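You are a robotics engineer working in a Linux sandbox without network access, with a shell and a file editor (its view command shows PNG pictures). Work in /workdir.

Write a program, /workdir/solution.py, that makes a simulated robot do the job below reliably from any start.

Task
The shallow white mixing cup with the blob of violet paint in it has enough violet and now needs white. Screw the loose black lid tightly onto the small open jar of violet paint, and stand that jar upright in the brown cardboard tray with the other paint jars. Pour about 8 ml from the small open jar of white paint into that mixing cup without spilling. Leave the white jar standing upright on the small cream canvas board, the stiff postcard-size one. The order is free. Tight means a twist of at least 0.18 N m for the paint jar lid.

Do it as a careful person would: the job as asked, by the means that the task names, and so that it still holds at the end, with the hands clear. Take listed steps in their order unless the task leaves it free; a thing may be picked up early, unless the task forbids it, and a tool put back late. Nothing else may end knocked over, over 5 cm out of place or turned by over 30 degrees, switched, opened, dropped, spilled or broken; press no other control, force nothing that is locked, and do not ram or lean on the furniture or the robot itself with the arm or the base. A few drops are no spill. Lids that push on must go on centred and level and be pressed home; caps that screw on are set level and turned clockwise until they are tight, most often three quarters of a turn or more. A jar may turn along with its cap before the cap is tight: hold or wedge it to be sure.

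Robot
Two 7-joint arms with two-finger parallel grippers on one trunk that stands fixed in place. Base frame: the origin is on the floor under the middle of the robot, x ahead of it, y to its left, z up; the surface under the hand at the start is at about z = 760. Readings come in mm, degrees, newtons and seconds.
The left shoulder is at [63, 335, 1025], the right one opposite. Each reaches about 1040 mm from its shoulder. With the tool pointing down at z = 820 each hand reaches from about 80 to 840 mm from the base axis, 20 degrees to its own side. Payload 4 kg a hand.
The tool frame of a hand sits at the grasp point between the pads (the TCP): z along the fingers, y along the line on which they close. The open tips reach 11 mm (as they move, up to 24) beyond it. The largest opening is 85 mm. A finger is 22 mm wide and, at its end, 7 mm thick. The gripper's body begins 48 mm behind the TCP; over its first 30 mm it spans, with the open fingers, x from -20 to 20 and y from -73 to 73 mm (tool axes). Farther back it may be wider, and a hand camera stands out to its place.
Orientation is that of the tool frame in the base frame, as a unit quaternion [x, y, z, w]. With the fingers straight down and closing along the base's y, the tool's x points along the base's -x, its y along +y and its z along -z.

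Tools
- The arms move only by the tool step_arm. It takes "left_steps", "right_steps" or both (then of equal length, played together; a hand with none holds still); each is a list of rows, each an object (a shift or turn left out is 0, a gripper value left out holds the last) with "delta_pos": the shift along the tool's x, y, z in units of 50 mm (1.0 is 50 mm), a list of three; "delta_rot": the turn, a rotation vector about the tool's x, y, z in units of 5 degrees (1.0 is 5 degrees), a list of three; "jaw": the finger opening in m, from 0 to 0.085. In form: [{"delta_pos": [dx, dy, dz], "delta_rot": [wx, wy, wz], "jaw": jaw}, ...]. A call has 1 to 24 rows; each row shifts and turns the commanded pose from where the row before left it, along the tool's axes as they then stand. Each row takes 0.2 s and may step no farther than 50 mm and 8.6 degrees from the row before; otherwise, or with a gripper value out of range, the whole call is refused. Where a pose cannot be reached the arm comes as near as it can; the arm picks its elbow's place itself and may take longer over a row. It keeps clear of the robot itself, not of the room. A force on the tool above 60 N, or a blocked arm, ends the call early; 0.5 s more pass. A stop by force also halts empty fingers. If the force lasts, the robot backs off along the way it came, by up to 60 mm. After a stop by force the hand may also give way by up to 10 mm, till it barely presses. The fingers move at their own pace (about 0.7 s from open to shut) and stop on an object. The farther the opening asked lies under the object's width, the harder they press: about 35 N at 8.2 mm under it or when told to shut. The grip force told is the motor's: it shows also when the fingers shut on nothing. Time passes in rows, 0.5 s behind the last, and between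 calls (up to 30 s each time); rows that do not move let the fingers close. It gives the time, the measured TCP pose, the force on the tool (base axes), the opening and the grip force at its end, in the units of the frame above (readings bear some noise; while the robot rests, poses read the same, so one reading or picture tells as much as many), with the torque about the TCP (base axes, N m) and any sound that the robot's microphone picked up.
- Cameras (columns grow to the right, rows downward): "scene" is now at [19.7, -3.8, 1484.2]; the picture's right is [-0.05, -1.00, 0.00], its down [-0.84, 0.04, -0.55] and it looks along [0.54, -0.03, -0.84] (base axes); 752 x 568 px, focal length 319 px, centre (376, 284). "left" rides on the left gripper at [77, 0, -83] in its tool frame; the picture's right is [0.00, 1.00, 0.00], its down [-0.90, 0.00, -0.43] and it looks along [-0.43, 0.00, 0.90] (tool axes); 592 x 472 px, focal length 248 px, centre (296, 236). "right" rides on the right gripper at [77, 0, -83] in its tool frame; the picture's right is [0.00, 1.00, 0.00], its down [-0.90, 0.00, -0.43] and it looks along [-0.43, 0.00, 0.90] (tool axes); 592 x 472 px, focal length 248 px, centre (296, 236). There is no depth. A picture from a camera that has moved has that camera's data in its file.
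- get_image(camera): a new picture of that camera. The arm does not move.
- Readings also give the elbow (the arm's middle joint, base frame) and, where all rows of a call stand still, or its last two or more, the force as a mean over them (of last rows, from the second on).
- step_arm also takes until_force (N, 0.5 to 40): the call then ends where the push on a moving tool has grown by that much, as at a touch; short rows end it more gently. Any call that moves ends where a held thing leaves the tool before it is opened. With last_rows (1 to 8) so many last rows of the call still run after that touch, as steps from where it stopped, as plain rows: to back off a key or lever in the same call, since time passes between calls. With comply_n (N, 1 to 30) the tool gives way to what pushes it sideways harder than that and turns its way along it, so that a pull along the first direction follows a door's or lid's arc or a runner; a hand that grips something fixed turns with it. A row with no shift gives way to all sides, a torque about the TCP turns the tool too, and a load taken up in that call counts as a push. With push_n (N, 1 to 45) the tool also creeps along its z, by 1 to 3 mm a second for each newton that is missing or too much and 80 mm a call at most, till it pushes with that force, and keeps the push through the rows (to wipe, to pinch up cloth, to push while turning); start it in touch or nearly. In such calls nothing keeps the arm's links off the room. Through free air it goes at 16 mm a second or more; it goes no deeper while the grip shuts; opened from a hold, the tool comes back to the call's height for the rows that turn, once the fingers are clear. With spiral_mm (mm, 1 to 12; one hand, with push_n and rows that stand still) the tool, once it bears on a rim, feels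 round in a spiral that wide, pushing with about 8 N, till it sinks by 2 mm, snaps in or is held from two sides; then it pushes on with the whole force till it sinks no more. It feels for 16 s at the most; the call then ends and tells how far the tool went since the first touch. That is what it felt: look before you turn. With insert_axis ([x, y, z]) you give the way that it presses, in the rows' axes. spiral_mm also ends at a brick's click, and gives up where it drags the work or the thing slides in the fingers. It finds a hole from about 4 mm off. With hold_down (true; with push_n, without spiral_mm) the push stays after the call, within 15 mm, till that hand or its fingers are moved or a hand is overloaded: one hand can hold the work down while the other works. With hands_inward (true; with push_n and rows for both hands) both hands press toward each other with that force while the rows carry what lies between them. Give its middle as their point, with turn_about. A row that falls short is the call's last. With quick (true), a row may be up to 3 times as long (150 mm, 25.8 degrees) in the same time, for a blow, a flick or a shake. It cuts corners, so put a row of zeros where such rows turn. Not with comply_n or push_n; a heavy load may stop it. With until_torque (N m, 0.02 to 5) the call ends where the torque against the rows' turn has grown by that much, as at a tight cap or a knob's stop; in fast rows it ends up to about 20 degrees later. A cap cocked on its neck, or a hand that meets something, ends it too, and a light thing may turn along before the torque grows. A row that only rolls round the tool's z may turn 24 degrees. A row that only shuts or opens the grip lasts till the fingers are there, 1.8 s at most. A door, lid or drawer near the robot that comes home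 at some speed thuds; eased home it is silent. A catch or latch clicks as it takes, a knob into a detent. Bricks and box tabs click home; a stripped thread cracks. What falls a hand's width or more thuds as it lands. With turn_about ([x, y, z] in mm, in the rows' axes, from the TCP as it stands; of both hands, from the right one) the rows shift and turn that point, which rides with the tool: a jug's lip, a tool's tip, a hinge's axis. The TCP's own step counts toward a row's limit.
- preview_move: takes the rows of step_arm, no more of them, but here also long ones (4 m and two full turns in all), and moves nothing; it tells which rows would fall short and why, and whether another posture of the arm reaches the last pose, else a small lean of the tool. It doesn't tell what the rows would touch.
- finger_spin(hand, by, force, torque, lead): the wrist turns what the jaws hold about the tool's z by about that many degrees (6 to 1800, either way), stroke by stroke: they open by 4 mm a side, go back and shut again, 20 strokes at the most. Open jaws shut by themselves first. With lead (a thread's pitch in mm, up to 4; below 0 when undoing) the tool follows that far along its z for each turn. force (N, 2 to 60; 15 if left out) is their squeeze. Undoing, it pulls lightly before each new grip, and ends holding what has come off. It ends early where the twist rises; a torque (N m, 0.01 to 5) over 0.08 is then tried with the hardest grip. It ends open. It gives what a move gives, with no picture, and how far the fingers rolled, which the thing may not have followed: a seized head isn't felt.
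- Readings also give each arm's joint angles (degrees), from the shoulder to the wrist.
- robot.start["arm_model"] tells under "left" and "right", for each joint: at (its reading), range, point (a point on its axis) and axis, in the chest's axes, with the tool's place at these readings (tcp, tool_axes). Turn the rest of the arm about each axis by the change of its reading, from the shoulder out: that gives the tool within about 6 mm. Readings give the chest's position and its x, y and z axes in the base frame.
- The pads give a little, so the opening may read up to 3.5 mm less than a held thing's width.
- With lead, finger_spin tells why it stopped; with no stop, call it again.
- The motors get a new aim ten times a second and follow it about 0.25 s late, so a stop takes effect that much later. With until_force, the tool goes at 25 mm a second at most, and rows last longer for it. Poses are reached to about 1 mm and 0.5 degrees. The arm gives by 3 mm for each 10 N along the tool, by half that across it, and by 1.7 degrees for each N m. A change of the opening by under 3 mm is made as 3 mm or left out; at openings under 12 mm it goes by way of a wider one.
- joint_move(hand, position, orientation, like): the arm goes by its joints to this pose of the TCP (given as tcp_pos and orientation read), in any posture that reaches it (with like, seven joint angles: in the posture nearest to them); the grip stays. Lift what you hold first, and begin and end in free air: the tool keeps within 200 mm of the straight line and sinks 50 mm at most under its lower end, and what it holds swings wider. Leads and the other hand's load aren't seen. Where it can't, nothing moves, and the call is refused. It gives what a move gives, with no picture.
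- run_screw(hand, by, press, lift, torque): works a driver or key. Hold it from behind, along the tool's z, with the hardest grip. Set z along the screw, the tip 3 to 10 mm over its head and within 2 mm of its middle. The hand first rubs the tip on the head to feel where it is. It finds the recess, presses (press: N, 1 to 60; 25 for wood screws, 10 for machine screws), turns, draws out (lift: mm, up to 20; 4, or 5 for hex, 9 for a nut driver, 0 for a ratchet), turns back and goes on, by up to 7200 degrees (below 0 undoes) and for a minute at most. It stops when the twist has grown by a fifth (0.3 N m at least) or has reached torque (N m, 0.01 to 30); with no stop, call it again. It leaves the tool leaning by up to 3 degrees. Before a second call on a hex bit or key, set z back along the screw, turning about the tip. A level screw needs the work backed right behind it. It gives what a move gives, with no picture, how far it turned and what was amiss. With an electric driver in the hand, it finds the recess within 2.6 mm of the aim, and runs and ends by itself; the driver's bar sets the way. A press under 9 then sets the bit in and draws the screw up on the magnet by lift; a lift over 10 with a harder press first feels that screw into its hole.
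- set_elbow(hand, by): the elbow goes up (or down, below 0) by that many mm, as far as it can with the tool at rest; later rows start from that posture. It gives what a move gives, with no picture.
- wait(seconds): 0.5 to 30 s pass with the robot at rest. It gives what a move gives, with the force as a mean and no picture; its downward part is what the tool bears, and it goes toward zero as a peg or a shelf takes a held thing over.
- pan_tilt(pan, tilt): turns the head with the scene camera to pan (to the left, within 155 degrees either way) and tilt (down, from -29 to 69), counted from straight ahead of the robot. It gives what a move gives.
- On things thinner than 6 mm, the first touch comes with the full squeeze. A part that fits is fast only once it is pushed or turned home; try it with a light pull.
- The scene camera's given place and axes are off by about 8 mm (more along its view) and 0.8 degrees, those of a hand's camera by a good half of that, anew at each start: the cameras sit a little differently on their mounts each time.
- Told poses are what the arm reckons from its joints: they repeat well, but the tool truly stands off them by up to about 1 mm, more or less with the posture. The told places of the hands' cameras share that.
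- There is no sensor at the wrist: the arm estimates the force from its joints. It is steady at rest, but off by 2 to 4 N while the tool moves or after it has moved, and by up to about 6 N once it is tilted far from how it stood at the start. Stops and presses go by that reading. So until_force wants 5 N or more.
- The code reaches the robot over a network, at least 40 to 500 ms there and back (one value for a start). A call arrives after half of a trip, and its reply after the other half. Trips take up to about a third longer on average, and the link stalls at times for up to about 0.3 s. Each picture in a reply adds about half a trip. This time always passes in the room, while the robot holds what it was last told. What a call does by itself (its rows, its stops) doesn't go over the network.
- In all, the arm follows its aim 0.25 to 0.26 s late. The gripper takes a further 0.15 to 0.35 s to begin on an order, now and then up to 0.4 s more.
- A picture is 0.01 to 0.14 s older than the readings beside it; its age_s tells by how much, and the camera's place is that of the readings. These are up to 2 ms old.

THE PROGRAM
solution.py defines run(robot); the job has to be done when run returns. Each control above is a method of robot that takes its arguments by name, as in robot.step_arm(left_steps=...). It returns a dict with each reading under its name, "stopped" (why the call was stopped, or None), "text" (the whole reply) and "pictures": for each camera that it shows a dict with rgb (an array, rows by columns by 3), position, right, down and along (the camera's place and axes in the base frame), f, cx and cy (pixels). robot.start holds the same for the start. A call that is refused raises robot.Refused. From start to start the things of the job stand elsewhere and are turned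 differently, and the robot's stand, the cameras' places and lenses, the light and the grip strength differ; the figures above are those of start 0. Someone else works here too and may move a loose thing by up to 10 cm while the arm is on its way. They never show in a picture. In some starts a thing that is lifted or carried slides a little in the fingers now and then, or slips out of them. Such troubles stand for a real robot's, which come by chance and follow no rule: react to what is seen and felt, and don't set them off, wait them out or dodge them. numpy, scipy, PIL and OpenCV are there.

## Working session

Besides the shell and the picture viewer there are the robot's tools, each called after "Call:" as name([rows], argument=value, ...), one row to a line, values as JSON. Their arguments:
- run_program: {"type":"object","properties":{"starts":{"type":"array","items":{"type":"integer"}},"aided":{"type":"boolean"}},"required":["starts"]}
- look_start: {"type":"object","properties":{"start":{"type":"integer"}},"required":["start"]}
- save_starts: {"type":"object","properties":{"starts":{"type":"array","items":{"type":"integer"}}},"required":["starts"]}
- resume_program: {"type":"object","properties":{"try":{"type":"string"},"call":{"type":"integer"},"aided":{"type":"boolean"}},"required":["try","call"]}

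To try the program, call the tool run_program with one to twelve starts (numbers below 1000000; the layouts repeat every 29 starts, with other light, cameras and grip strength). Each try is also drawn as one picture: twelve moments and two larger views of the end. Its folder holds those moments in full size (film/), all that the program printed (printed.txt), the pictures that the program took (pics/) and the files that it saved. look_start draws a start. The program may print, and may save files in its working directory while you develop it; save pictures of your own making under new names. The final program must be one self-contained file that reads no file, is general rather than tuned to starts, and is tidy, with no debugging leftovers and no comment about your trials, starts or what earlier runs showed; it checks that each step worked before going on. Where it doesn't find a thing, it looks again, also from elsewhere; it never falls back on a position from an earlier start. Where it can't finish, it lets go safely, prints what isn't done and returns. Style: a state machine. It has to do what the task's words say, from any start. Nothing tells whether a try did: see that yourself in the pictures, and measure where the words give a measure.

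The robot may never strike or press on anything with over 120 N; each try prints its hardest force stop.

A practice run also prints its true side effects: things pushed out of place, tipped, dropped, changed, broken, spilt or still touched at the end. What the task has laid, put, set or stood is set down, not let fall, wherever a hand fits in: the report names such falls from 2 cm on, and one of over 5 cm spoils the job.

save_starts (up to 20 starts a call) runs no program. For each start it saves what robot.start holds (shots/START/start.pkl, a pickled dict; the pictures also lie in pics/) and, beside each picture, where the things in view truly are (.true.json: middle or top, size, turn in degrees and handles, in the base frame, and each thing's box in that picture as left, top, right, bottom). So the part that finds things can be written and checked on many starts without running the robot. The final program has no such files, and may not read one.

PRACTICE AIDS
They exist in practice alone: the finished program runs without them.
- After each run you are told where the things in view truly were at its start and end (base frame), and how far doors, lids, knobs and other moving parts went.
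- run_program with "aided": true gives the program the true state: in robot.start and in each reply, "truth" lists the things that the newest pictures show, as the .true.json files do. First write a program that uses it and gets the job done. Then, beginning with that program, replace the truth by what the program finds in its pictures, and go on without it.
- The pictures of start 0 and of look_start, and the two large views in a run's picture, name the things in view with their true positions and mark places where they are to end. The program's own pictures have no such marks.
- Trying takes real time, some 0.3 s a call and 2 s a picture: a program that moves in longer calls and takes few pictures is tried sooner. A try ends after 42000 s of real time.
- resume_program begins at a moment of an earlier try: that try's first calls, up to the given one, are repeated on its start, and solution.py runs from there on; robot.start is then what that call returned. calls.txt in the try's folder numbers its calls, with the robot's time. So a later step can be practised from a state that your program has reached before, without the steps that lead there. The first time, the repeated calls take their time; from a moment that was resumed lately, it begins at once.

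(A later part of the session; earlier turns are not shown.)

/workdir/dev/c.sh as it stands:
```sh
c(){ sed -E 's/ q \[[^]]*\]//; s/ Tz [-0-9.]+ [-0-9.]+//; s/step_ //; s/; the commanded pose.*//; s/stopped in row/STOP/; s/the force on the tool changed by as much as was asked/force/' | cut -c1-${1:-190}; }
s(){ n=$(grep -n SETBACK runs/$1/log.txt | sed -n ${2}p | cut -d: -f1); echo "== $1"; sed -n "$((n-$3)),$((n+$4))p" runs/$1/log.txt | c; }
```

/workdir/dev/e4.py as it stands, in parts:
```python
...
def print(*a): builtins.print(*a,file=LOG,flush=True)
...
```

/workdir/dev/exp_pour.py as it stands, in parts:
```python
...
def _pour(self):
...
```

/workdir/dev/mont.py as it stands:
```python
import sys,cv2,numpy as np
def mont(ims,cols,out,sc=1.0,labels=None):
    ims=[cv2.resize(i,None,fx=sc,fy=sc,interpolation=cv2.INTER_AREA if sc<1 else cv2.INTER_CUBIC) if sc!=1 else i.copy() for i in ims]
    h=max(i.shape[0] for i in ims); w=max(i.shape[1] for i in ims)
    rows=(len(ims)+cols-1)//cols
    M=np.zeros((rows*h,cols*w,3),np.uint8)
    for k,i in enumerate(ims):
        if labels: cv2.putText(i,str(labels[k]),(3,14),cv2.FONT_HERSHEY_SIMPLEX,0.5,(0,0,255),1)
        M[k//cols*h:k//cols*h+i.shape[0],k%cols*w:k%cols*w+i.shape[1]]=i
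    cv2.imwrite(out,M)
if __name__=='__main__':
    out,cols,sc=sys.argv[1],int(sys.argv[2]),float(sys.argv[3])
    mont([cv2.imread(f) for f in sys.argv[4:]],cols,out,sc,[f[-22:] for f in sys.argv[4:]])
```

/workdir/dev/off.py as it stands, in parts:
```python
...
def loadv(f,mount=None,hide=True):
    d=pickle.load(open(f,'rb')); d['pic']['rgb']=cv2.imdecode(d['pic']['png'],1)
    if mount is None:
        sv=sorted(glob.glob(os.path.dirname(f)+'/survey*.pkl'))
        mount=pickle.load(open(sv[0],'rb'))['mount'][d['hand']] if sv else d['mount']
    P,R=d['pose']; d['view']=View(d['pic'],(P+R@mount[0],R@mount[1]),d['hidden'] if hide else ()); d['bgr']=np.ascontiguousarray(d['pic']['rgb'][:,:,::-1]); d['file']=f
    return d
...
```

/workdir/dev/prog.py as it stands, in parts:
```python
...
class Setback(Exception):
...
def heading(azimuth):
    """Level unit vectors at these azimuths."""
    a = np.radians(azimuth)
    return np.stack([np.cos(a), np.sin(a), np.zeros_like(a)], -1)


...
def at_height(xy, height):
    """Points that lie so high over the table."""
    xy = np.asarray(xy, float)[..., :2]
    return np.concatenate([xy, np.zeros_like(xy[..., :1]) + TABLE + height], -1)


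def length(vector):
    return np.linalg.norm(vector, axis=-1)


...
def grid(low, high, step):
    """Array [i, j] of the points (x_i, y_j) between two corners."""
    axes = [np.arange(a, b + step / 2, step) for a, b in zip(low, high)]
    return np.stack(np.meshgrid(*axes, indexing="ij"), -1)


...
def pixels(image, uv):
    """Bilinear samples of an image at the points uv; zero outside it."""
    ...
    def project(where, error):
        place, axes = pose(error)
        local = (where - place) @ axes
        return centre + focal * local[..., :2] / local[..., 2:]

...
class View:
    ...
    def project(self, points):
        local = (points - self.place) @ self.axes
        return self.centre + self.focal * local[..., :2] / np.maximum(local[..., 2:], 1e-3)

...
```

Call:
run_program(starts=[1,3,4,17,19,21,23,24,26,28], aided=true)

```text
start 1: the program ran to its end; ended at 154 s after 61 calls; force stops 0; side effects: spilled 7 ml or g; jar white is still touched; something was spilt; picture: runs/014_start1/film.png
truly, at the start (base frame, mm): violet paint jar middle [654.0, 82.0, 779.0], turned 160.0 degrees; white paint jar middle [476.0, -131.0, 779.0], turned 73.0 degrees; mixing cup middle [482.0, 20.0, 775.0], turned 18.0 degrees; postcard-size canvas board middle [311.0, 11.0, 762.0], turned 138.0 degrees; bottle cap middle [570.0, 200.0, 766.0], turned -90.0 degrees; blank drawing sheet middle [595.0, 385.0, 760.0], its own corners [[514.0, 484.0, 760.0], [529.0, 275.0, 760.0], [676.0, 285.0, 760.0], [662.0, 495.0, 760.0]], 100% lying open; paint jar lid middle [650.0, 190.0, 765.0], turned -90.0 degrees; pen drawer middle [454.0, 380.0, 656.0], slid to 0.0 (shut 0.0, open 320.0); spare mixing cup middle [610.0, -305.0, 775.0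], turned -50.0 degrees; grass painting middle [611.0, -1.0, 760.0], its own corners [[537.0, 103.0, 760.0], [540.0, -108.0, 760.0], [688.0, -105.0, 760.0], [687.0, 105.0, 760.0]], 100% lying open; paint jar lid middle [768.0, 102.0, 796.0], turned -21.0 degrees; paint jar lid middle [738.0, 57.0, 796.0], turned -25.0 degrees; black paint jar middle [768.0, 102.0, 781.0], turned -21.0 degrees; green paint jar middle [738.0, 57.0, 781.0], turned -25.0 degrees
truly, at the end (base frame, mm): violet paint jar middle [654.0, 82.0, 779.0], turned 160.0 degrees; white paint jar middle [412.0, 290.0, 835.0], turned 100.0 degrees; mixing cup middle [482.0, 20.0, 775.0], turned 18.0 degrees; postcard-size canvas board middle [311.0, 11.0, 762.0], turned 138.0 degrees; bottle cap middle [570.0, 200.0, 766.0], turned -90.0 degrees; pen drawer middle [454.0, 380.0, 656.0], slid to 0.0 (shut 0.0, open 320.0); blank drawing sheet middle [595.0, 385.0, 760.0], its own corners [[514.0, 484.0, 760.0], [529.0, 275.0, 760.0], [676.0, 285.0, 760.0], [662.0, 495.0, 760.0]], 100% lying open; wide flat paintbrush middle [410.0, -476.0, 764.0], turned -90.0 degrees; paint jar lid middle [650.0, 190.0, 765.0], turned -90.0 degrees; sponge middle [580.0, -560.0, 776.0]; fine liner brush middle [620.0, -440.0, 770.0], turned 0.0 degrees; round paintbrush middle [622.0, -400.0, 771.0], turned 0.0 degrees; grass painting middle [611.0, -1.0, 760.0], its own corners [[537.0, 103.0, 760.0], [540.0, -108.0, 760.0], [688.0, -105.0, 760.0], [687.0, 105.0, 760.0]], 100% lying open; spare mixing cup middle [610.0, -305.0, 775.0], turned -50.0 degrees; pen cap middle [675.0, 593.0, 766.0], turned 5.0 degrees; brush rest middle [675.0, -420.0, 770.0], turned -90.0 degrees
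truly, parts that move: pen drawer slides from 0 (shut) to 320 (open) mm: 0 at the start, 0 to 0 on the way, 0 at the end; spare paint drawer slides from 0 (shut) to 320 (open) mm: 0 at the start, 0 to 0 on the way, 0 at the end
Not done: standing the white jar on the board.

start 3: the program ran to its end; ended at 186 s after 66 calls; force stops 0; side effects: spilled 8 ml or g; jar white is still touched; something was spilt; picture: runs/014_start3/film.png
truly, at the start (base frame, mm): violet paint jar middle [545.0, -82.0, 779.0], turned -94.0 degrees; paint tray top [848.0, 46.0, 761.0], turned -76.0 degrees; white paint jar middle [252.0, 295.0, 779.0], turned -12.0 degrees; mixing cup middle [286.0, -118.0, 775.0], turned -105.0 degrees; postcard-size canvas board middle [389.0, 85.0, 762.0], turned -110.0 degrees; spare mixing cup middle [610.0, -255.0, 775.0], turned -50.0 degrees; bottle cap middle [570.0, 250.0, 766.0], turned -90.0 degrees; grass painting middle [611.0, 49.0, 760.0], its own corners [[537.0, 153.0, 760.0], [540.0, -58.0, 760.0], [688.0, -55.0, 760.0], [687.0, 155.0, 760.0]], 100% lying open; round paintbrush middle [622.0, -350.0, 771.0], turned 0.0 degrees; wide flat paintbrush middle [410.0, -426.0, 764.0], turned -90.0 degrees; paint jar lid middle [650.0, 240.0, 765.0], turned -90.0 degrees; fine liner brush middle [620.0, -390.0, 770.0], turned 0.0 degrees; water jar middle [770.0, -205.0, 804.0], turned -90.0 degrees; brush rest middle [675.0, -370.0, 770.0], turned -90.0 degrees; blank drawing sheet middle [595.0, 435.0, 760.0], its own corners [[514.0, 534.0, 760.0], [529.0, 325.0, 760.0], [676.0, 335.0, 760.0], [662.0, 545.0, 760.0]], 100% lying open; spare paint drawer middle [453.0, -330.0, 656.0], slid to 0.0 (shut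 0.0, open 320.0)
truly, at the end (base frame, mm): violet paint jar middle [545.0, -82.0, 779.0], turned -94.0 degrees; paint tray top [848.0, 46.0, 761.0], turned -76.0 degrees; white paint jar middle [464.0, -227.0, 834.0], turned -23.0 degrees; mixing cup middle [286.0, -118.0, 775.0], turned -105.0 degrees; postcard-size canvas board middle [389.0, 85.0, 762.0], turned -110.0 degrees; spare mixing cup middle [610.0, -255.0, 775.0], turned -50.0 degrees; round paintbrush middle [622.0, -350.0, 771.0], turned 0.0 degrees; spare paint drawer middle [453.0, -330.0, 656.0], slid to 0.0 (shut 0.0, open 320.0); wide flat paintbrush middle [410.0, -426.0, 764.0], turned -90.0 degrees; brush rest middle [675.0, -370.0, 770.0], turned -90.0 degrees; sponge middle [580.0, -510.0, 776.0]; water jar middle [770.0, -205.0, 804.0], turned -90.0 degrees; grass painting middle [611.0, 49.0, 760.0], its own corners [[537.0, 153.0, 760.0], [540.0, -58.0, 760.0], [688.0, -55.0, 760.0], [687.0, 155.0, 760.0]], 100% lying open; blank drawing sheet middle [595.0, 435.0, 760.0], its own corners [[514.0, 534.0, 760.0], [529.0, 325.0, 760.0], [676.0, 335.0, 760.0], [662.0, 545.0, 760.0]], 100% lying open; pen drawer middle [454.0, 430.0, 656.0], slid to 0.0 (shut 0.0, open 320.0); bottle cap middle [570.0, 250.0, 766.0], turned -90.0 degrees
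truly, parts that move: spare paint drawer slides from 0 (shut) to 320 (open) mm: 0 at the start, 0 to 0 on the way, 0 at the end; pen drawer slides from 0 (shut) to 320 (open) mm: 0 at the start, 0 to 0 on the way, 0 at the end
Not done: standing the white jar on the board.

start 4: the program ran to its end; ended at 152 s after 61 calls; force stops 0; side effects: spilled 7 ml or g; jar white is still touched; something was spilt; picture: runs/014_start4/film.png
truly, at the start (base frame, mm): violet paint jar middle [594.0, -3.0, 779.0], turned -78.0 degrees; paint tray top [923.0, 22.0, 761.0], turned 8.0 degrees; white paint jar middle [270.0, 160.0, 779.0], turned -116.0 degrees; mixing cup middle [373.0, 39.0, 775.0], turned -13.0 degrees; postcard-size canvas board middle [352.0, -97.0, 762.0], turned 89.0 degrees; grass painting middle [611.0, -51.0, 760.0], its own corners [[537.0, 53.0, 760.0], [540.0, -158.0, 760.0], [688.0, -155.0, 760.0], [687.0, 55.0, 760.0]], 100% lying open; spare mixing cup middle [610.0, -355.0, 775.0], turned -50.0 degrees; bottle cap middle [570.0, 150.0, 766.0], turned -90.0 degrees; water jar middle [770.0, -305.0, 804.0], turned -90.0 degrees; round paintbrush middle [622.0, -450.0, 771.0], turned 0.0 degrees; paint jar lid middle [650.0, 140.0, 765.0], turned -90.0 degrees; water bottle cap middle [900.0, -220.0, 867.0], turned -90.0 degrees; blank drawing sheet middle [595.0, 335.0, 760.0], its own corners [[514.0, 434.0, 760.0], [529.0, 225.0, 760.0], [676.0, 235.0, 760.0], [662.0, 445.0, 760.0]], 100% lying open; fine liner brush middle [620.0, -490.0, 770.0], turned 0.0 degrees; brush rest middle [675.0, -470.0, 770.0], turned -90.0 degrees; paint jar lid middle [852.0, -15.0, 796.0], turned 16.0 degrees
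truly, at the end (base frame, mm): violet paint jar middle [594.0, -3.0, 779.0], turned -78.0 degrees; paint tray top [923.0, 22.0, 761.0], turned 8.0 degrees; white paint jar middle [445.0, 329.0, 804.0], turned -105.0 degrees; mixing cup middle [373.0, 39.0, 775.0], turned -13.0 degrees; postcard-size canvas board middle [352.0, -97.0, 762.0], turned 89.0 degrees; blank drawing sheet middle [595.0, 335.0, 760.0], its own corners [[514.0, 434.0, 760.0], [529.0, 225.0, 760.0], [676.0, 235.0, 760.0], [662.0, 445.0, 760.0]], 100% lying open; pen drawer middle [454.0, 330.0, 656.0], slid to 0.0 (shut 0.0, open 320.0); bottle cap middle [570.0, 150.0, 766.0], turned -90.0 degrees; wide flat paintbrush middle [410.0, -526.0, 764.0], turned -90.0 degrees; paint jar lid middle [650.0, 140.0, 765.0], turned -90.0 degrees; pen cap middle [675.0, 543.0, 766.0], turned 5.0 degrees; sponge middle [580.0, -610.0, 776.0]; fine liner brush middle [620.0, -490.0, 770.0], turned 0.0 degrees; round paintbrush middle [622.0, -450.0, 771.0], turned 0.0 degrees; spare mixing cup middle [610.0, -355.0, 775.0], turned -50.0 degrees; spare paint drawer middle [453.0, -430.0, 656.0], slid to 0.0 (shut 0.0, open 320.0)
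truly, parts that move: spare paint drawer slides from 0 (shut) to 320 (open) mm: 0 at the start, 0 to 0 on the way, 0 at the end; pen drawer slides from 0 (shut) to 320 (open) mm: 0 at the start, 0 to 0 on the way, 0 at the end
Not done: standing the white jar on the board.

start 17: the program ran to its end; ended at 169 s after 65 calls; force stops 0; side effects: spilled 8 ml or g; jar white is still touched; something was spilt; picture: runs/014_start17/film.png
truly, at the start (base frame, mm): violet paint jar middle [485.0, -132.0, 779.0], turned 163.0 degrees; paint tray top [845.0, 30.0, 761.0], turned -144.0 degrees; white paint jar middle [331.0, 271.0, 779.0], turned 43.0 degrees; mixing cup middle [426.0, 46.0, 775.0], turned -176.0 degrees; postcard-size canvas board middle [340.0, -151.0, 762.0], turned -3.0 degrees; bottle cap middle [520.0, 250.0, 766.0], turned -90.0 degrees; spare mixing cup middle [560.0, -255.0, 775.0], turned -50.0 degrees; paint jar lid middle [600.0, 240.0, 765.0], turned -90.0 degrees; grass painting middle [561.0, 50.0, 760.0], its own corners [[487.0, 153.0, 760.0], [490.0, -58.0, 760.0], [638.0, -54.0, 760.0], [637.0, 155.0, 760.0]], 100% lying open; round paintbrush middle [572.0, -350.0, 771.0], turned 0.0 degrees; water jar middle [720.0, -205.0, 804.0], turned -90.0 degrees; fine liner brush middle [571.0, -390.0, 770.0], turned 0.0 degrees; blank drawing sheet middle [545.0, 435.0, 760.0], its own corners [[464.0, 535.0, 760.0], [479.0, 325.0, 760.0], [626.0, 335.0, 760.0], [611.0, 545.0, 760.0]], 100% lying open; brush rest middle [625.0, -370.0, 770.0], turned -90.0 degrees; wide flat paintbrush middle [360.0, -426.0, 764.0], turned -90.0 degrees
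truly, at the end (base frame, mm): violet paint jar middle [485.0, -132.0, 779.0], turned 163.0 degrees; white paint jar middle [424.0, 250.0, 833.0], turned 43.0 degrees; mixing cup middle [426.0, 46.0, 775.0], turned -176.0 degrees; postcard-size canvas board middle [340.0, -151.0, 762.0], turned -3.0 degrees; bottle cap middle [520.0, 250.0, 766.0], turned -90.0 degrees; paint jar lid middle [600.0, 240.0, 765.0], turned -90.0 degrees; blank drawing sheet middle [545.0, 435.0, 760.0], its own corners [[464.0, 535.0, 760.0], [479.0, 325.0, 760.0], [626.0, 335.0, 760.0], [611.0, 545.0, 760.0]], 100% lying open; grass painting middle [561.0, 50.0, 760.0], its own corners [[487.0, 153.0, 760.0], [490.0, -58.0, 760.0], [638.0, -54.0, 760.0], [637.0, 155.0, 760.0]], 100% lying open; wide flat paintbrush middle [360.0, -426.0, 764.0], turned -90.0 degrees; sponge middle [530.0, -510.0, 776.0]; fine liner brush middle [571.0, -390.0, 770.0], turned 0.0 degrees; small bottle cap middle [778.0, 271.0, 769.0], turned -10.0 degrees; round paintbrush middle [572.0, -350.0, 771.0], turned 0.0 degrees; wide bottle cap middle [778.0, 318.0, 768.0], turned -50.0 degrees; bottle cap middle [778.0, 365.0, 768.0], turned -90.0 degrees; brush rest middle [625.0, -370.0, 770.0], turned -90.0 degrees
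truly, parts that move: desk fan vanes turns from 0 (shut) to 180 (open) degrees: 0 at the start, 0 to 0 on the way, 0 at the end
Not done: standing the white jar on the board.

start 19: the program ran to its end; ended at 186 s after 75 calls; force stops 0; side effects: spilled 9 ml or g; jar white is still touched; something was spilt; picture: runs/014_start19/film.png
truly, at the start (base frame, mm): violet paint jar middle [559.0, -83.0, 779.0], turned 51.0 degrees; paint tray top [791.0, -14.0, 761.0], turned -73.0 degrees; white paint jar middle [288.0, 176.0, 779.0], turned -36.0 degrees; mixing cup middle [416.0, -116.0, 775.0], turned 163.0 degrees; postcard-size canvas board middle [268.0, -152.0, 762.0], turned -110.0 degrees; bottle cap middle [520.0, 200.0, 766.0], turned -90.0 degrees; paint jar lid middle [600.0, 190.0, 765.0], turned -90.0 degrees; blank drawing sheet middle [545.0, 385.0, 760.0], its own corners [[464.0, 484.0, 760.0], [479.0, 275.0, 760.0], [626.0, 285.0, 760.0], [612.0, 495.0, 760.0]], 100% lying open; spare mixing cup middle [560.0, -305.0, 775.0], turned -50.0 degrees; grass painting middle [561.0, -1.0, 760.0], its own corners [[487.0, 103.0, 760.0], [490.0, -108.0, 760.0], [638.0, -105.0, 760.0], [637.0, 105.0, 760.0]], 100% lying open; paint jar lid middle [743.0, 50.0, 796.0], turned -65.0 degrees; small bottle cap middle [778.0, 221.0, 769.0], turned -10.0 degrees; wide bottle cap middle [778.0, 268.0, 768.0], turned -50.0 degrees; round paintbrush middle [572.0, -400.0, 771.0], turned 0.0 degrees; green paint jar middle [743.0, 50.0, 781.0], turned -65.0 degrees; bottle cap middle [778.0, 315.0, 768.0], turned -90.0 degrees
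truly, at the end (base frame, mm): violet paint jar middle [559.0, -83.0, 779.0], turned 51.0 degrees; paint tray top [791.0, -14.0, 761.0], turned -73.0 degrees; white paint jar middle [456.0, 141.0, 834.0], turned -37.0 degrees; mixing cup middle [416.0, -116.0, 775.0], turned 163.0 degrees; postcard-size canvas board middle [268.0, -152.0, 762.0], turned -110.0 degrees; bottle cap middle [520.0, 200.0, 766.0], turned -90.0 degrees; grass painting middle [561.0, -1.0, 760.0], its own corners [[487.0, 103.0, 760.0], [490.0, -108.0, 760.0], [638.0, -105.0, 760.0], [637.0, 105.0, 760.0]], 100% lying open; blank drawing sheet middle [545.0, 385.0, 760.0], its own corners [[464.0, 484.0, 760.0], [479.0, 275.0, 760.0], [626.0, 285.0, 760.0], [612.0, 495.0, 760.0]], 100% lying open; wide flat paintbrush middle [360.0, -476.0, 764.0], turned -90.0 degrees; sponge middle [530.0, -560.0, 776.0]; paint jar lid middle [743.0, 50.0, 796.0], turned -65.0 degrees; green paint jar middle [743.0, 50.0, 781.0], turned -65.0 degrees; fine liner brush middle [570.0, -440.0, 770.0], turned 0.0 degrees; small bottle cap middle [778.0, 221.0, 769.0], turned -10.0 degrees; paint jar lid middle [758.0, 2.0, 796.0], turned -87.0 degrees; red paint jar middle [758.0, 2.0, 781.0], turned -87.0 degrees
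truly, parts that move: desk fan vanes turns from 0 (shut) to 180 (open) degrees: 0 at the start, 0 to 0 on the way, 0 at the end
Not done: standing the white jar on the board.

start 21: the program ran to its end; ended at 136 s after 51 calls; force stops 0; side effects: spilled 5 ml or g; jar white is still touched; something was spilt; picture: runs/014_start21/film.png
truly, at the start (base frame, mm): violet paint jar middle [478.0, -183.0, 779.0], turned -2.0 degrees; white paint jar middle [426.0, 104.0, 779.0], turned 162.0 degrees; mixing cup middle [299.0, 31.0, 775.0], turned 121.0 degrees; postcard-size canvas board middle [314.0, -327.0, 762.0], turned -77.0 degrees; spare mixing cup middle [560.0, -355.0, 775.0], turned -50.0 degrees; bottle cap middle [520.0, 150.0, 766.0], turned -90.0 degrees; water jar middle [720.0, -305.0, 804.0], turned -90.0 degrees; grass painting middle [561.0, -50.0, 760.0], its own corners [[487.0, 53.0, 760.0], [490.0, -158.0, 760.0], [638.0, -154.0, 760.0], [637.0, 55.0, 760.0]], 100% lying open; round paintbrush middle [572.0, -450.0, 771.0], turned 0.0 degrees; paint jar lid middle [600.0, 140.0, 765.0], turned -90.0 degrees; fine liner brush middle [571.0, -490.0, 770.0], turned 0.0 degrees; brush rest middle [625.0, -470.0, 770.0], turned -90.0 degrees; blank drawing sheet middle [545.0, 335.0, 760.0], its own corners [[464.0, 435.0, 760.0], [479.0, 225.0, 760.0], [626.0, 235.0, 760.0], [611.0, 445.0, 760.0]], 100% lying open; water bottle cap middle [850.0, -220.0, 867.0], turned -90.0 degrees; paint jar lid middle [764.0, -54.0, 796.0], turned 46.0 degrees; paint jar lid middle [730.0, -11.0, 796.0], turned 50.0 degrees
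truly, at the end (base frame, mm): violet paint jar middle [478.0, -183.0, 779.0], turned -2.0 degrees; paint tray top [806.0, 14.0, 761.0], turned 38.0 degrees; white paint jar middle [466.0, -131.0, 832.0], turned 125.0 degrees; mixing cup middle [299.0, 31.0, 775.0], turned 121.0 degrees; postcard-size canvas board middle [314.0, -327.0, 762.0], turned -77.0 degrees; grass painting middle [561.0, -50.0, 760.0], its own corners [[487.0, 53.0, 760.0], [490.0, -158.0, 760.0], [638.0, -154.0, 760.0], [637.0, 55.0, 760.0]], 100% lying open; spare mixing cup middle [560.0, -355.0, 775.0], turned -50.0 degrees; paint jar lid middle [730.0, -11.0, 796.0], turned 50.0 degrees; black paint jar middle [730.0, -11.0, 781.0], turned 50.0 degrees; bottle cap middle [520.0, 150.0, 766.0], turned -90.0 degrees; water jar middle [720.0, -305.0, 804.0], turned -90.0 degrees; paint jar lid middle [764.0, -54.0, 796.0], turned 46.0 degrees; green paint jar middle [764.0, -54.0, 781.0], turned 46.0 degrees; paint jar lid middle [600.0, 140.0, 765.0], turned -90.0 degrees; round paintbrush middle [572.0, -450.0, 771.0], turned 0.0 degrees; paint jar lid middle [770.0, 20.0, 796.0], turned 16.0 degrees
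truly, parts that move: desk fan vanes turns from 0 (shut) to 180 (open) degrees: 0 at the start, 0 to 0 on the way, 0 at the end
Not done: standing the white jar on the board.

start 23: the program ran to its end; ended at 148 s after 61 calls; force stops 0; side effects: spilled 7 ml or g; jar white is still touched; something was spilt; picture: runs/014_start23/film.png
truly, at the start (base frame, mm): violet paint jar middle [725.0, -63.0, 779.0], turned -94.0 degrees; paint tray top [850.0, 64.0, 761.0], turned -89.0 degrees; white paint jar middle [394.0, -20.0, 779.0], turned 57.0 degrees; mixing cup middle [366.0, 111.0, 775.0], turned 108.0 degrees; postcard-size canvas board middle [350.0, -288.0, 762.0], turned -170.0 degrees; bottle cap middle [570.0, 200.0, 766.0], turned -90.0 degrees; paint jar lid middle [650.0, 190.0, 765.0], turned -90.0 degrees; blank drawing sheet middle [595.0, 385.0, 760.0], its own corners [[514.0, 484.0, 760.0], [529.0, 275.0, 760.0], [676.0, 285.0, 760.0], [662.0, 495.0, 760.0]], 100% lying open; grass painting middle [611.0, -1.0, 760.0], its own corners [[537.0, 103.0, 760.0], [540.0, -108.0, 760.0], [688.0, -105.0, 760.0], [687.0, 105.0, 760.0]], 100% lying open; paint jar lid middle [821.0, 138.0, 796.0], turned -81.0 degrees; pen drawer middle [454.0, 380.0, 656.0], slid to 0.0 (shut 0.0, open 320.0); wide bottle cap middle [828.0, 268.0, 768.0], turned -50.0 degrees; small bottle cap middle [828.0, 221.0, 769.0], turned -10.0 degrees; bottle cap middle [828.0, 315.0, 768.0], turned -90.0 degrees; spare mixing cup middle [610.0, -305.0, 775.0], turned -50.0 degrees; green paint jar middle [821.0, 138.0, 781.0], turned -81.0 degrees
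truly, at the end (base frame, mm): violet paint jar middle [725.0, -63.0, 779.0], turned -94.0 degrees; white paint jar middle [545.0, -65.0, 834.0], turned 67.0 degrees; mixing cup middle [366.0, 111.0, 775.0], turned 108.0 degrees; postcard-size canvas board middle [350.0, -288.0, 762.0], turned -170.0 degrees; grass painting middle [611.0, -1.0, 760.0], its own corners [[537.0, 103.0, 760.0], [540.0, -108.0, 760.0], [688.0, -105.0, 760.0], [687.0, 105.0, 760.0]], 100% lying open; spare mixing cup middle [610.0, -305.0, 775.0], turned -50.0 degrees; bottle cap middle [570.0, 200.0, 766.0], turned -90.0 degrees; wide flat paintbrush middle [410.0, -476.0, 764.0], turned -90.0 degrees; paint jar lid middle [650.0, 190.0, 765.0], turned -90.0 degrees; paint jar lid middle [825.0, -12.0, 796.0], turned -94.0 degrees; blue paint jar middle [825.0, -12.0, 781.0], turned -94.0 degrees; water jar middle [770.0, -255.0, 804.0], turned -90.0 degrees; sponge middle [580.0, -560.0, 776.0]; paint tray middle [850.0, 64.0, 769.0], turned -89.0 degrees; green paint jar middle [821.0, 138.0, 781.0], turned -81.0 degrees; fine liner brush middle [620.0, -440.0, 770.0], turned 0.0 degrees
truly, parts that move: pen drawer slides from 0 (shut) to 320 (open) mm: 0 at the start, 0 to 0 on the way, 0 at the end; spare paint drawer slides from 0 (shut) to 320 (open) mm: 0 at the start, 0 to 0 on the way, 0 at the end
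Not done: standing the white jar on the board.

start 24: the program ran to its end; ended at 161 s after 65 calls; force stops 0; side effects: spilled 8 ml or g; jar white is still touched; something was spilt; picture: runs/014_start24/film.png
truly, at the start (base frame, mm): violet paint jar middle [522.0, -82.0, 779.0], turned -93.0 degrees; white paint jar middle [265.0, 83.0, 779.0], turned 47.0 degrees; mixing cup middle [405.0, 24.0, 775.0], turned -90.0 degrees; postcard-size canvas board middle [361.0, -125.0, 762.0], turned 95.0 degrees; bottle cap middle [570.0, 200.0, 766.0], turned -90.0 degrees; paint jar lid middle [650.0, 190.0, 765.0], turned -90.0 degrees; blank drawing sheet middle [595.0, 385.0, 760.0], its own corners [[514.0, 484.0, 760.0], [529.0, 275.0, 760.0], [676.0, 285.0, 760.0], [662.0, 495.0, 760.0]], 100% lying open; grass painting middle [611.0, -1.0, 760.0], its own corners [[537.0, 103.0, 760.0], [540.0, -108.0, 760.0], [688.0, -105.0, 760.0], [687.0, 105.0, 760.0]], 100% lying open; spare mixing cup middle [610.0, -305.0, 775.0], turned -50.0 degrees; pen drawer middle [454.0, 380.0, 656.0], slid to 0.0 (shut 0.0, open 320.0); small bottle cap middle [828.0, 221.0, 769.0], turned -10.0 degrees; wide bottle cap middle [828.0, 268.0, 768.0], turned -50.0 degrees; bottle cap middle [828.0, 315.0, 768.0], turned -90.0 degrees; round paintbrush middle [622.0, -400.0, 771.0], turned 0.0 degrees; cap tub middle [850.0, 270.0, 775.0], turned -90.0 degrees; wide flat paintbrush middle [410.0, -476.0, 764.0], turned -90.0 degrees
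truly, at the end (base frame, mm): violet paint jar middle [522.0, -82.0, 779.0], turned -93.0 degrees; white paint jar middle [425.0, 309.0, 834.0], turned 77.0 degrees; mixing cup middle [405.0, 24.0, 775.0], turned -90.0 degrees; postcard-size canvas board middle [361.0, -125.0, 762.0], turned 95.0 degrees; pen drawer middle [454.0, 380.0, 656.0], slid to 0.0 (shut 0.0, open 320.0); blank drawing sheet middle [595.0, 385.0, 760.0], its own corners [[514.0, 484.0, 760.0], [529.0, 275.0, 760.0], [676.0, 285.0, 760.0], [662.0, 495.0, 760.0]], 100% lying open; bottle cap middle [570.0, 200.0, 766.0], turned -90.0 degrees; paint jar lid middle [650.0, 190.0, 765.0], turned -90.0 degrees; wide flat paintbrush middle [410.0, -476.0, 764.0], turned -90.0 degrees; sponge middle [580.0, -560.0, 776.0]; fine liner brush middle [620.0, -440.0, 770.0], turned 0.0 degrees; round paintbrush middle [622.0, -400.0, 771.0], turned 0.0 degrees; grass painting middle [611.0, -1.0, 760.0], its own corners [[537.0, 103.0, 760.0], [540.0, -108.0, 760.0], [688.0, -105.0, 760.0], [687.0, 105.0, 760.0]], 100% lying open; spare mixing cup middle [610.0, -305.0, 775.0], turned -50.0 degrees; spare paint drawer middle [453.0, -380.0, 656.0], slid to 0.0 (shut 0.0, open 320.0); brush rest middle [675.0, -420.0, 770.0], turned -90.0 degrees
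truly, parts that move: pen drawer slides from 0 (shut) to 320 (open) mm: 0 at the start, 0 to 0 on the way, 0 at the end; spare paint drawer slides from 0 (shut) to 320 (open) mm: 0 at the start, 0 to 0 on the way, 0 at the end
Not done: standing the white jar on the board.

start 26: the program ran to its end; ended at 147 s after 45 calls; force stops 0; side effects: jar white is still touched; something was spilt; picture: runs/014_start26/film.png
truly, at the start (base frame, mm): violet paint jar middle [682.0, 157.0, 779.0], turned 35.0 degrees; paint tray top [842.0, 79.0, 761.0], turned -76.0 degrees; white paint jar middle [453.0, 71.0, 779.0], turned -48.0 degrees; mixing cup middle [386.0, 248.0, 775.0], turned -174.0 degrees; postcard-size canvas board middle [232.0, -215.0, 762.0], turned 82.0 degrees; blank drawing sheet middle [545.0, 435.0, 760.0], its own corners [[464.0, 534.0, 760.0], [479.0, 325.0, 760.0], [626.0, 335.0, 760.0], [612.0, 545.0, 760.0]], 100% lying open; bottle cap middle [520.0, 250.0, 766.0], turned -90.0 degrees; paint jar lid middle [600.0, 240.0, 765.0], turned -90.0 degrees; desk fan vanes middle [793.0, 587.0, 1025.0], turned to 0.0 degrees (shut 0.0, open 180.0); spare mixing cup middle [560.0, -255.0, 775.0], turned -50.0 degrees; bottle cap middle [778.0, 365.0, 768.0], turned -90.0 degrees; grass painting middle [561.0, 49.0, 760.0], its own corners [[487.0, 153.0, 760.0], [490.0, -58.0, 760.0], [638.0, -55.0, 760.0], [637.0, 155.0, 760.0]], 100% lying open; wide bottle cap middle [778.0, 318.0, 768.0], turned -50.0 degrees; small bottle cap middle [778.0, 271.0, 769.0], turned -10.0 degrees; desk fan speed dial middle [779.0, 562.0, 807.0], turned to 0.0 degrees (shut 0.0, open 120.0); cap tub middle [800.0, 320.0, 775.0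], turned -90.0 degrees
truly, at the end (base frame, mm): violet paint jar middle [682.0, 157.0, 779.0], turned 35.0 degrees; paint tray top [842.0, 79.0, 761.0], turned -76.0 degrees; white paint jar middle [486.0, -45.0, 833.0], turned -79.0 degrees; mixing cup middle [386.0, 248.0, 775.0], turned -174.0 degrees; postcard-size canvas board middle [232.0, -215.0, 762.0], turned 82.0 degrees; grass painting middle [561.0, 49.0, 760.0], its own corners [[487.0, 153.0, 760.0], [490.0, -58.0, 760.0], [638.0, -55.0, 760.0], [637.0, 155.0, 760.0]], 100% lying open; spare mixing cup middle [560.0, -255.0, 775.0], turned -50.0 degrees; wide flat paintbrush middle [360.0, -426.0, 764.0], turned -90.0 degrees; water jar middle [720.0, -205.0, 804.0], turned -90.0 degrees; sponge middle [530.0, -510.0, 776.0]; bottle cap middle [520.0, 250.0, 766.0], turned -90.0 degrees; paint jar lid middle [600.0, 240.0, 765.0], turned -90.0 degrees; round paintbrush middle [572.0, -350.0, 771.0], turned 0.0 degrees; fine liner brush middle [570.0, -390.0, 770.0], turned 0.0 degrees; paint jar lid middle [822.0, 48.0, 796.0], turned -56.0 degrees; paint jar lid middle [833.0, 0.0, 796.0], turned -81.0 degrees
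truly, parts that move: desk fan vanes turns from 0 (shut) to 180 (open) degrees: 0 at the start, 0 to 0 on the way, 0 at the end; desk fan speed dial turns from 0 (shut) to 120 (open) degrees: 0 at the start, 0 to 0 on the way, 0 at the end
Not done: standing the white jar on the board.

start 28: the program ran to its end; ended at 176 s after 75 calls; force stops 0; side effects: spilled 8 ml or g; jar white is still touched; something was spilt; picture: runs/014_start28/film.png
truly, at the start (base frame, mm): violet paint jar middle [554.0, -61.0, 779.0], turned 43.0 degrees; paint tray top [831.0, 34.0, 761.0], turned 113.0 degrees; white paint jar middle [508.0, 282.0, 779.0], turned 96.0 degrees; mixing cup middle [336.0, 128.0, 775.0], turned 128.0 degrees; postcard-size canvas board middle [308.0, -294.0, 762.0], turned -89.0 degrees; bottle cap middle [570.0, 250.0, 766.0], turned -90.0 degrees; paint jar lid middle [650.0, 240.0, 765.0], turned -90.0 degrees; blank drawing sheet middle [595.0, 435.0, 760.0], its own corners [[514.0, 535.0, 760.0], [529.0, 325.0, 760.0], [676.0, 335.0, 760.0], [661.0, 545.0, 760.0]], 100% lying open; grass painting middle [611.0, 50.0, 760.0], its own corners [[537.0, 153.0, 760.0], [540.0, -58.0, 760.0], [688.0, -54.0, 760.0], [687.0, 155.0, 760.0]], 100% lying open; spare mixing cup middle [610.0, -255.0, 775.0], turned -50.0 degrees; round paintbrush middle [622.0, -350.0, 771.0], turned 0.0 degrees; pen drawer middle [454.0, 430.0, 656.0], slid to 0.0 (shut 0.0, open 320.0); water jar middle [770.0, -205.0, 804.0], turned -90.0 degrees; small bottle cap middle [828.0, 271.0, 769.0], turned -10.0 degrees; paint jar lid middle [827.0, 114.0, 796.0], turned 108.0 degrees; wide flat paintbrush middle [410.0, -426.0, 764.0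], turned -90.0 degrees
truly, at the end (base frame, mm): violet paint jar middle [554.0, -61.0, 779.0], turned 43.0 degrees; paint tray top [831.0, 34.0, 761.0], turned 113.0 degrees; white paint jar middle [505.0, 11.0, 830.0], turned 85.0 degrees; mixing cup middle [336.0, 128.0, 775.0], turned 128.0 degrees; postcard-size canvas board middle [308.0, -294.0, 762.0], turned -89.0 degrees; grass painting middle [611.0, 50.0, 760.0], its own corners [[537.0, 153.0, 760.0], [540.0, -58.0, 760.0], [688.0, -54.0, 760.0], [687.0, 155.0, 760.0]], 100% lying open; bottle cap middle [570.0, 250.0, 766.0], turned -90.0 degrees; paint jar lid middle [650.0, 240.0, 765.0], turned -90.0 degrees; wide flat paintbrush middle [410.0, -426.0, 764.0], turned -90.0 degrees; spare mixing cup middle [610.0, -255.0, 775.0], turned -50.0 degrees; paint jar lid middle [816.0, 0.0, 796.0], turned 91.0 degrees; pink paint jar middle [816.0, 0.0, 781.0], turned 91.0 degrees; sponge middle [580.0, -510.0, 776.0]; paint tray middle [831.0, 34.0, 769.0], turned 113.0 degrees; paint jar lid middle [827.0, 114.0, 796.0], turned 108.0 degrees; paint jar lid middle [835.0, -46.0, 796.0], turned 125.0 degrees
truly, parts that move: pen drawer slides from 0 (shut) to 320 (open) mm: 0 at the start, 0 to 0 on the way, 0 at the end; spare paint drawer slides from 0 (shut) to 320 (open) mm: 0 at the start, 0 to 0 on the way, 0 at the end
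Not done: standing the white jar on the board.
```

```bash
cd /workdir && . dev/c.sh; sed -n '/STATE take_white/,$p' runs/014_start4/log.txt | grep HELD | c 200 | cut -c1-200 | head -12; echo; sed -n '/STATE take_white/,$p' runs/014_start28/log.txt | grep HELD | c 200 | cut -c1-200 | awk 'NR%4==1'
cat > /tmp/t.py <<'E'
exec(open('/workdir/dev/off.py').read())
import re
rows=[]
for s in (1,3,4,17,19,21,23,24,26,28):
    run=f'runs/014_start{s}'; fs=sorted(glob.glob(run+'/v*_pour.pkl')); ims=[]; out=[]
    for f in fs[2:]:
        d=loadv(f); v=d['view']; cup=d['known']['cup']; az=d['stance'][3]
        g=grid((-45,-45),(45,45),0.3); a=heading(np.array([az+180,az-90]))[:,:2]; xy=cup+g@a
        im=pixels(d['bgr'],v.project(at_height(xy,2))).copy()
        hsv=cv2.cvtColor(im,cv2.COLOR_BGR2HSV); m=(hsv[...,1]<110)&(length(g)<36)
        # width across
        lab,n=ndimage.label(m); k=lab[140,150] 
        w=(lab==k).sum(1).max()*.3/2 if k else 0
        out.append(round(w,1)); ims.append(cv2.resize(im,(180,180),interpolation=cv2.INTER_AREA))
    print(s,out); rows.append(np.hstack(ims+[np.zeros((180,180,3),np.uint8)]*(7-len(ims))))
cv2.imwrite('/tmp/a.png',np.vstack(rows[:6]))
E
python3 /tmp/t.py
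```

```text
   . 94.2 l 5  [268.6, 158.8, 54.6, 240.0, 62.2] w 24.3 26.5 F [-0.8, 0.3, 0.7] HELD white [-2.6, 0.1, -29.6] 1
   . 97.0 l 11  [444.0, 327.6, 55.2, 250.0, 61.9] w 24.3 27.3 F [-0.6, 0.7, 0.3] HELD white [-2.6, 0.1, -29.2] 1
   . 100.1 l 13  [429.9, 286.6, 52.6, 250.1, 21.9] w 24.3 26.9 F [-0.9, 1.1, -0.7] HELD white [-2.6, 0.1, -29.8] 40
   . 101.9 l 5  [432.1, 291.7, 55.1, 250.0, 2.3] w 24.3 26.7 F [-0.7, -0.4, -0.3] HELD white [-2.4, 0.5, -29.3] 60
   . 105.5 l 14  [431.4, 292.3, 58.7, 250.1, -15.7] w 24.3 27.1 F [-0.5, 0.8, 0.1] HELD white [-2.6, 1.1, -29.4] 78
   . 106.9 l 4  [432.5, 291.6, 56.1, 249.8, 1.9] w 24.3 26.8 F [-0.9, 2.0, 0.9] HELD white [-2.4, 1.0, -29.5] 60
   . 108.5 wait l 0 {'seconds': 1.0} [432.5, 292.1, 56.1, 249.9, 1.7] w 24.3 26.8 F [-1.0, 2.5, 1.1] HELD white [-2.7, 0.8, -29.9] 60
   . 110.3 l 5  [429.2, 287.2, 52.1, 250.1, 21.9] w 24.3 27.2 F [-1.6, 1.5, 0.6] HELD white [-2.4, 0.0, -29.0] 40
   . 111.5 wait l 0 {'seconds': 0.5} [429.0, 287.3, 52.0, 250.1, 21.8] w 24.3 26.9 F [-1.2, 1.8, 1.0] HELD white [-3.1, -0.1, -29.5] 40
   . 112.8 l 4  [431.3, 291.9, 56.5, 249.9, 2.2] w 24.3 27.1 F [-0.5, 0.0, -0.3] HELD white [-1.9, 0.3, -29.2] 60
   . 116.6 l 16  [432.2, 291.9, 59.2, 250.2, -23.9] w 24.3 26.6 F [-1.2, 1.2, -0.3] HELD white [-2.6, 0.2, -29.6] 86
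   . 118.4 l 6  [432.3, 291.3, 56.4, 249.6, 1.6] w 24.3 27.0 F [-0.4, 2.0, -0.4] HELD white [-2.1, 0.1, -29.7] 60

   . 92.0 l 5  [509.4, 283.5, 56.0, -89.8, 61.8] w 31.2 42.5 F [-1.6, 1.3, -1.1] HELD white [1.4, -0.3, -0.0] 0
   . 103.7 l 14  [492.1, -27.8, 58.7, 249.8, -15.9] w 30.4 43.2 F [0.1, 1.2, 0.1] HELD white [-0.6, -0.1, -1.2] 72
   . 109.3 wait l 0 {'seconds': 0.5} [490.0, -32.7, 51.5, 250.1, 21.7] w 30.4 43.4 F [0.4, 0.9, -0.1] HELD white [-0.9, -0.2, -0.8] 35
   . 118.0 wait l 0 {'seconds': 1.0} [491.7, -27.9, 56.5, 250.1, 1.9] w 30.4 42.6 F [-0.2, 0.3, -0.2] HELD white [-0.6, -0.5, -1.1] 55
   . 126.1 l 17  [490.2, -29.9, 61.8, 250.0, -32.1] w 30.4 43.0 F [-0.2, 1.1, 0.5] HELD white [-1.5, 0.0, -0.9] 89
   . 132.6 wait l 0 {'seconds': 0.5} [489.4, -33.2, 52.6, 249.9, 21.9] w 30.4 42.7 F [-0.5, 0.5, -0.5] HELD white [-1.1, -0.8, -1.1] 35
   . 142.3 wait l 0 {'seconds': 1.0} [492.5, -28.2, 56.4, 249.8, 1.7] w 30.4 43.5 F [-0.7, 1.3, -0.2] HELD white [-1.0, -0.4, -1.3] 55
   . 151.5 l 21  [487.5, -35.2, 71.6, 249.8, -47.9] w 30.4 42.9 F [0.5, 0.7, 0.4] HELD white [-1.8, -0.3, -0.5] 104
   . 158.6 wait l 0 {'seconds': 0.5} [490.0, -33.0, 51.5, 250.0, 21.9] w 30.4 43.0 F [-0.6, 1.7, -0.4] HELD white [-1.1, -0.4, -1.0] 35
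   . 175.6 l 5  [504.5, 8.1, 53.7, 249.8, 61.9] w 30.4 43.2 F [-1.0, 0.4, -0.8] HELD white [-2.9, -0.5, -2.7] 13
1 [np.float64(15.9), np.float64(19.8), np.float64(21.9), np.float64(21.8), np.float64(27.8)]
3 [np.float64(15.3), np.float64(19.0), np.float64(21.6), np.float64(23.6), np.float64(23.7), np.float64(25.8)]
4 [0, 0, 0, 0, 0]
17 [np.float64(15.0), np.float64(19.5), np.float64(21.8), np.float64(23.6), np.float64(23.7), np.float64(28.6)]
19 [np.float64(15.3), np.float64(18.4), np.float64(21.0), np.float64(23.2), np.float64(23.7), np.float64(23.7), np.float64(31.4)]
21 [np.float64(14.8), np.float64(18.8), np.float64(18.9), np.float64(20.7)]
23 [np.float64(14.2), np.float64(18.9), np.float64(21.4), np.float64(21.3), np.float64(27.8)]
24 [np.float64(15.2), np.float64(18.3), np.float64(21.0), np.float64(23.0), np.float64(23.1), np.float64(29.2)]
26 [np.float64(14.7), np.float64(15.3), np.float64(26.0)]
28 [np.float64(11.5), np.float64(16.3), np.float64(20.1), np.float64(22.0), np.float64(23.6), np.float64(24.2), np.float64(24.0)]
```

View /tmp/a.png

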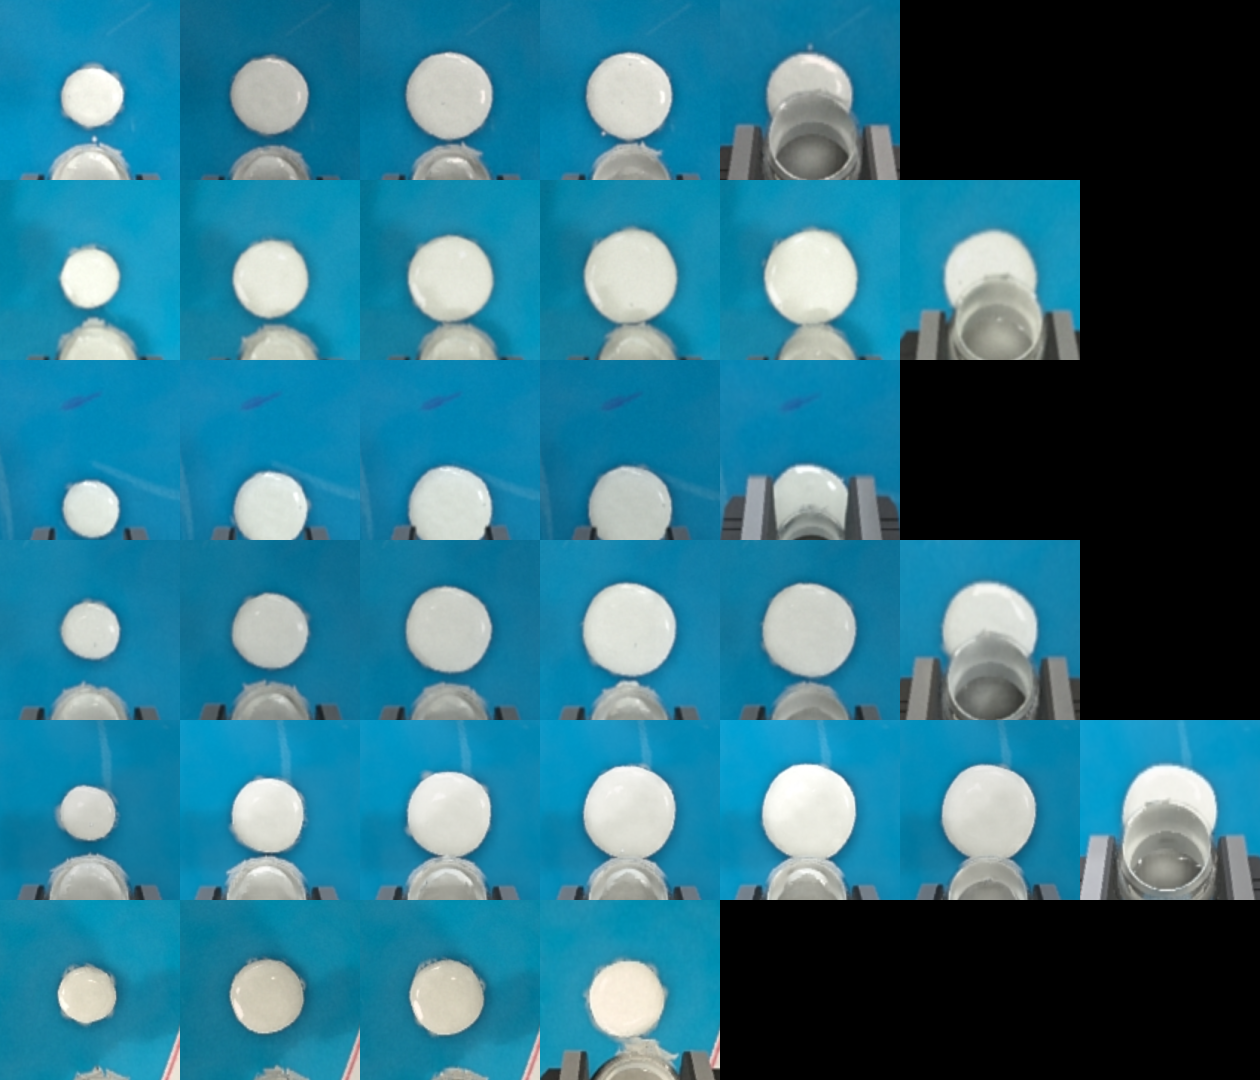

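```bash
cd /workdir && cat > dev/pool_view.py <<'E'
"""rectified views of the cup floor: pool_view.py height idx,idx runs..."""
exec(open('/workdir/dev/off.py').read())
h=float(sys.argv[1]); idx=[int(k) for k in sys.argv[2].split(',')]
rows=[]
for run in sys.argv[3:]:
    fs=sorted(glob.glob('runs/'+run+'/v*_pour.pkl')); ims=[]
    for f in [fs[k] for k in idx]:
        d=loadv(f); v=d['view']; cup=d['known']['cup']; az=d['stance'][3]
        g=grid((-36,-36),(36,36),0.3); a=heading(np.array([az+180,az-90]))[:,:2]
        xy=cup+g@a
        im=pixels(d['bgr'],v.project(at_height(xy,h))).copy()
        cv2.putText(im,'%d'%round(d['grip'][0]-d['stance'][4]),(3,14),0,.5,(0,0,255),1); ims.append(im)
    rows.append(np.hstack(ims))
cv2.imwrite('/tmp/a.png',np.vstack(rows))
E
python3 dev/pool_view.py 3 -13,-12,-10,-8,-6,-5,-4 013_start1 013_start3 013_start8 013_start21 013_start24 013_start28
```

```text
(no output)
```

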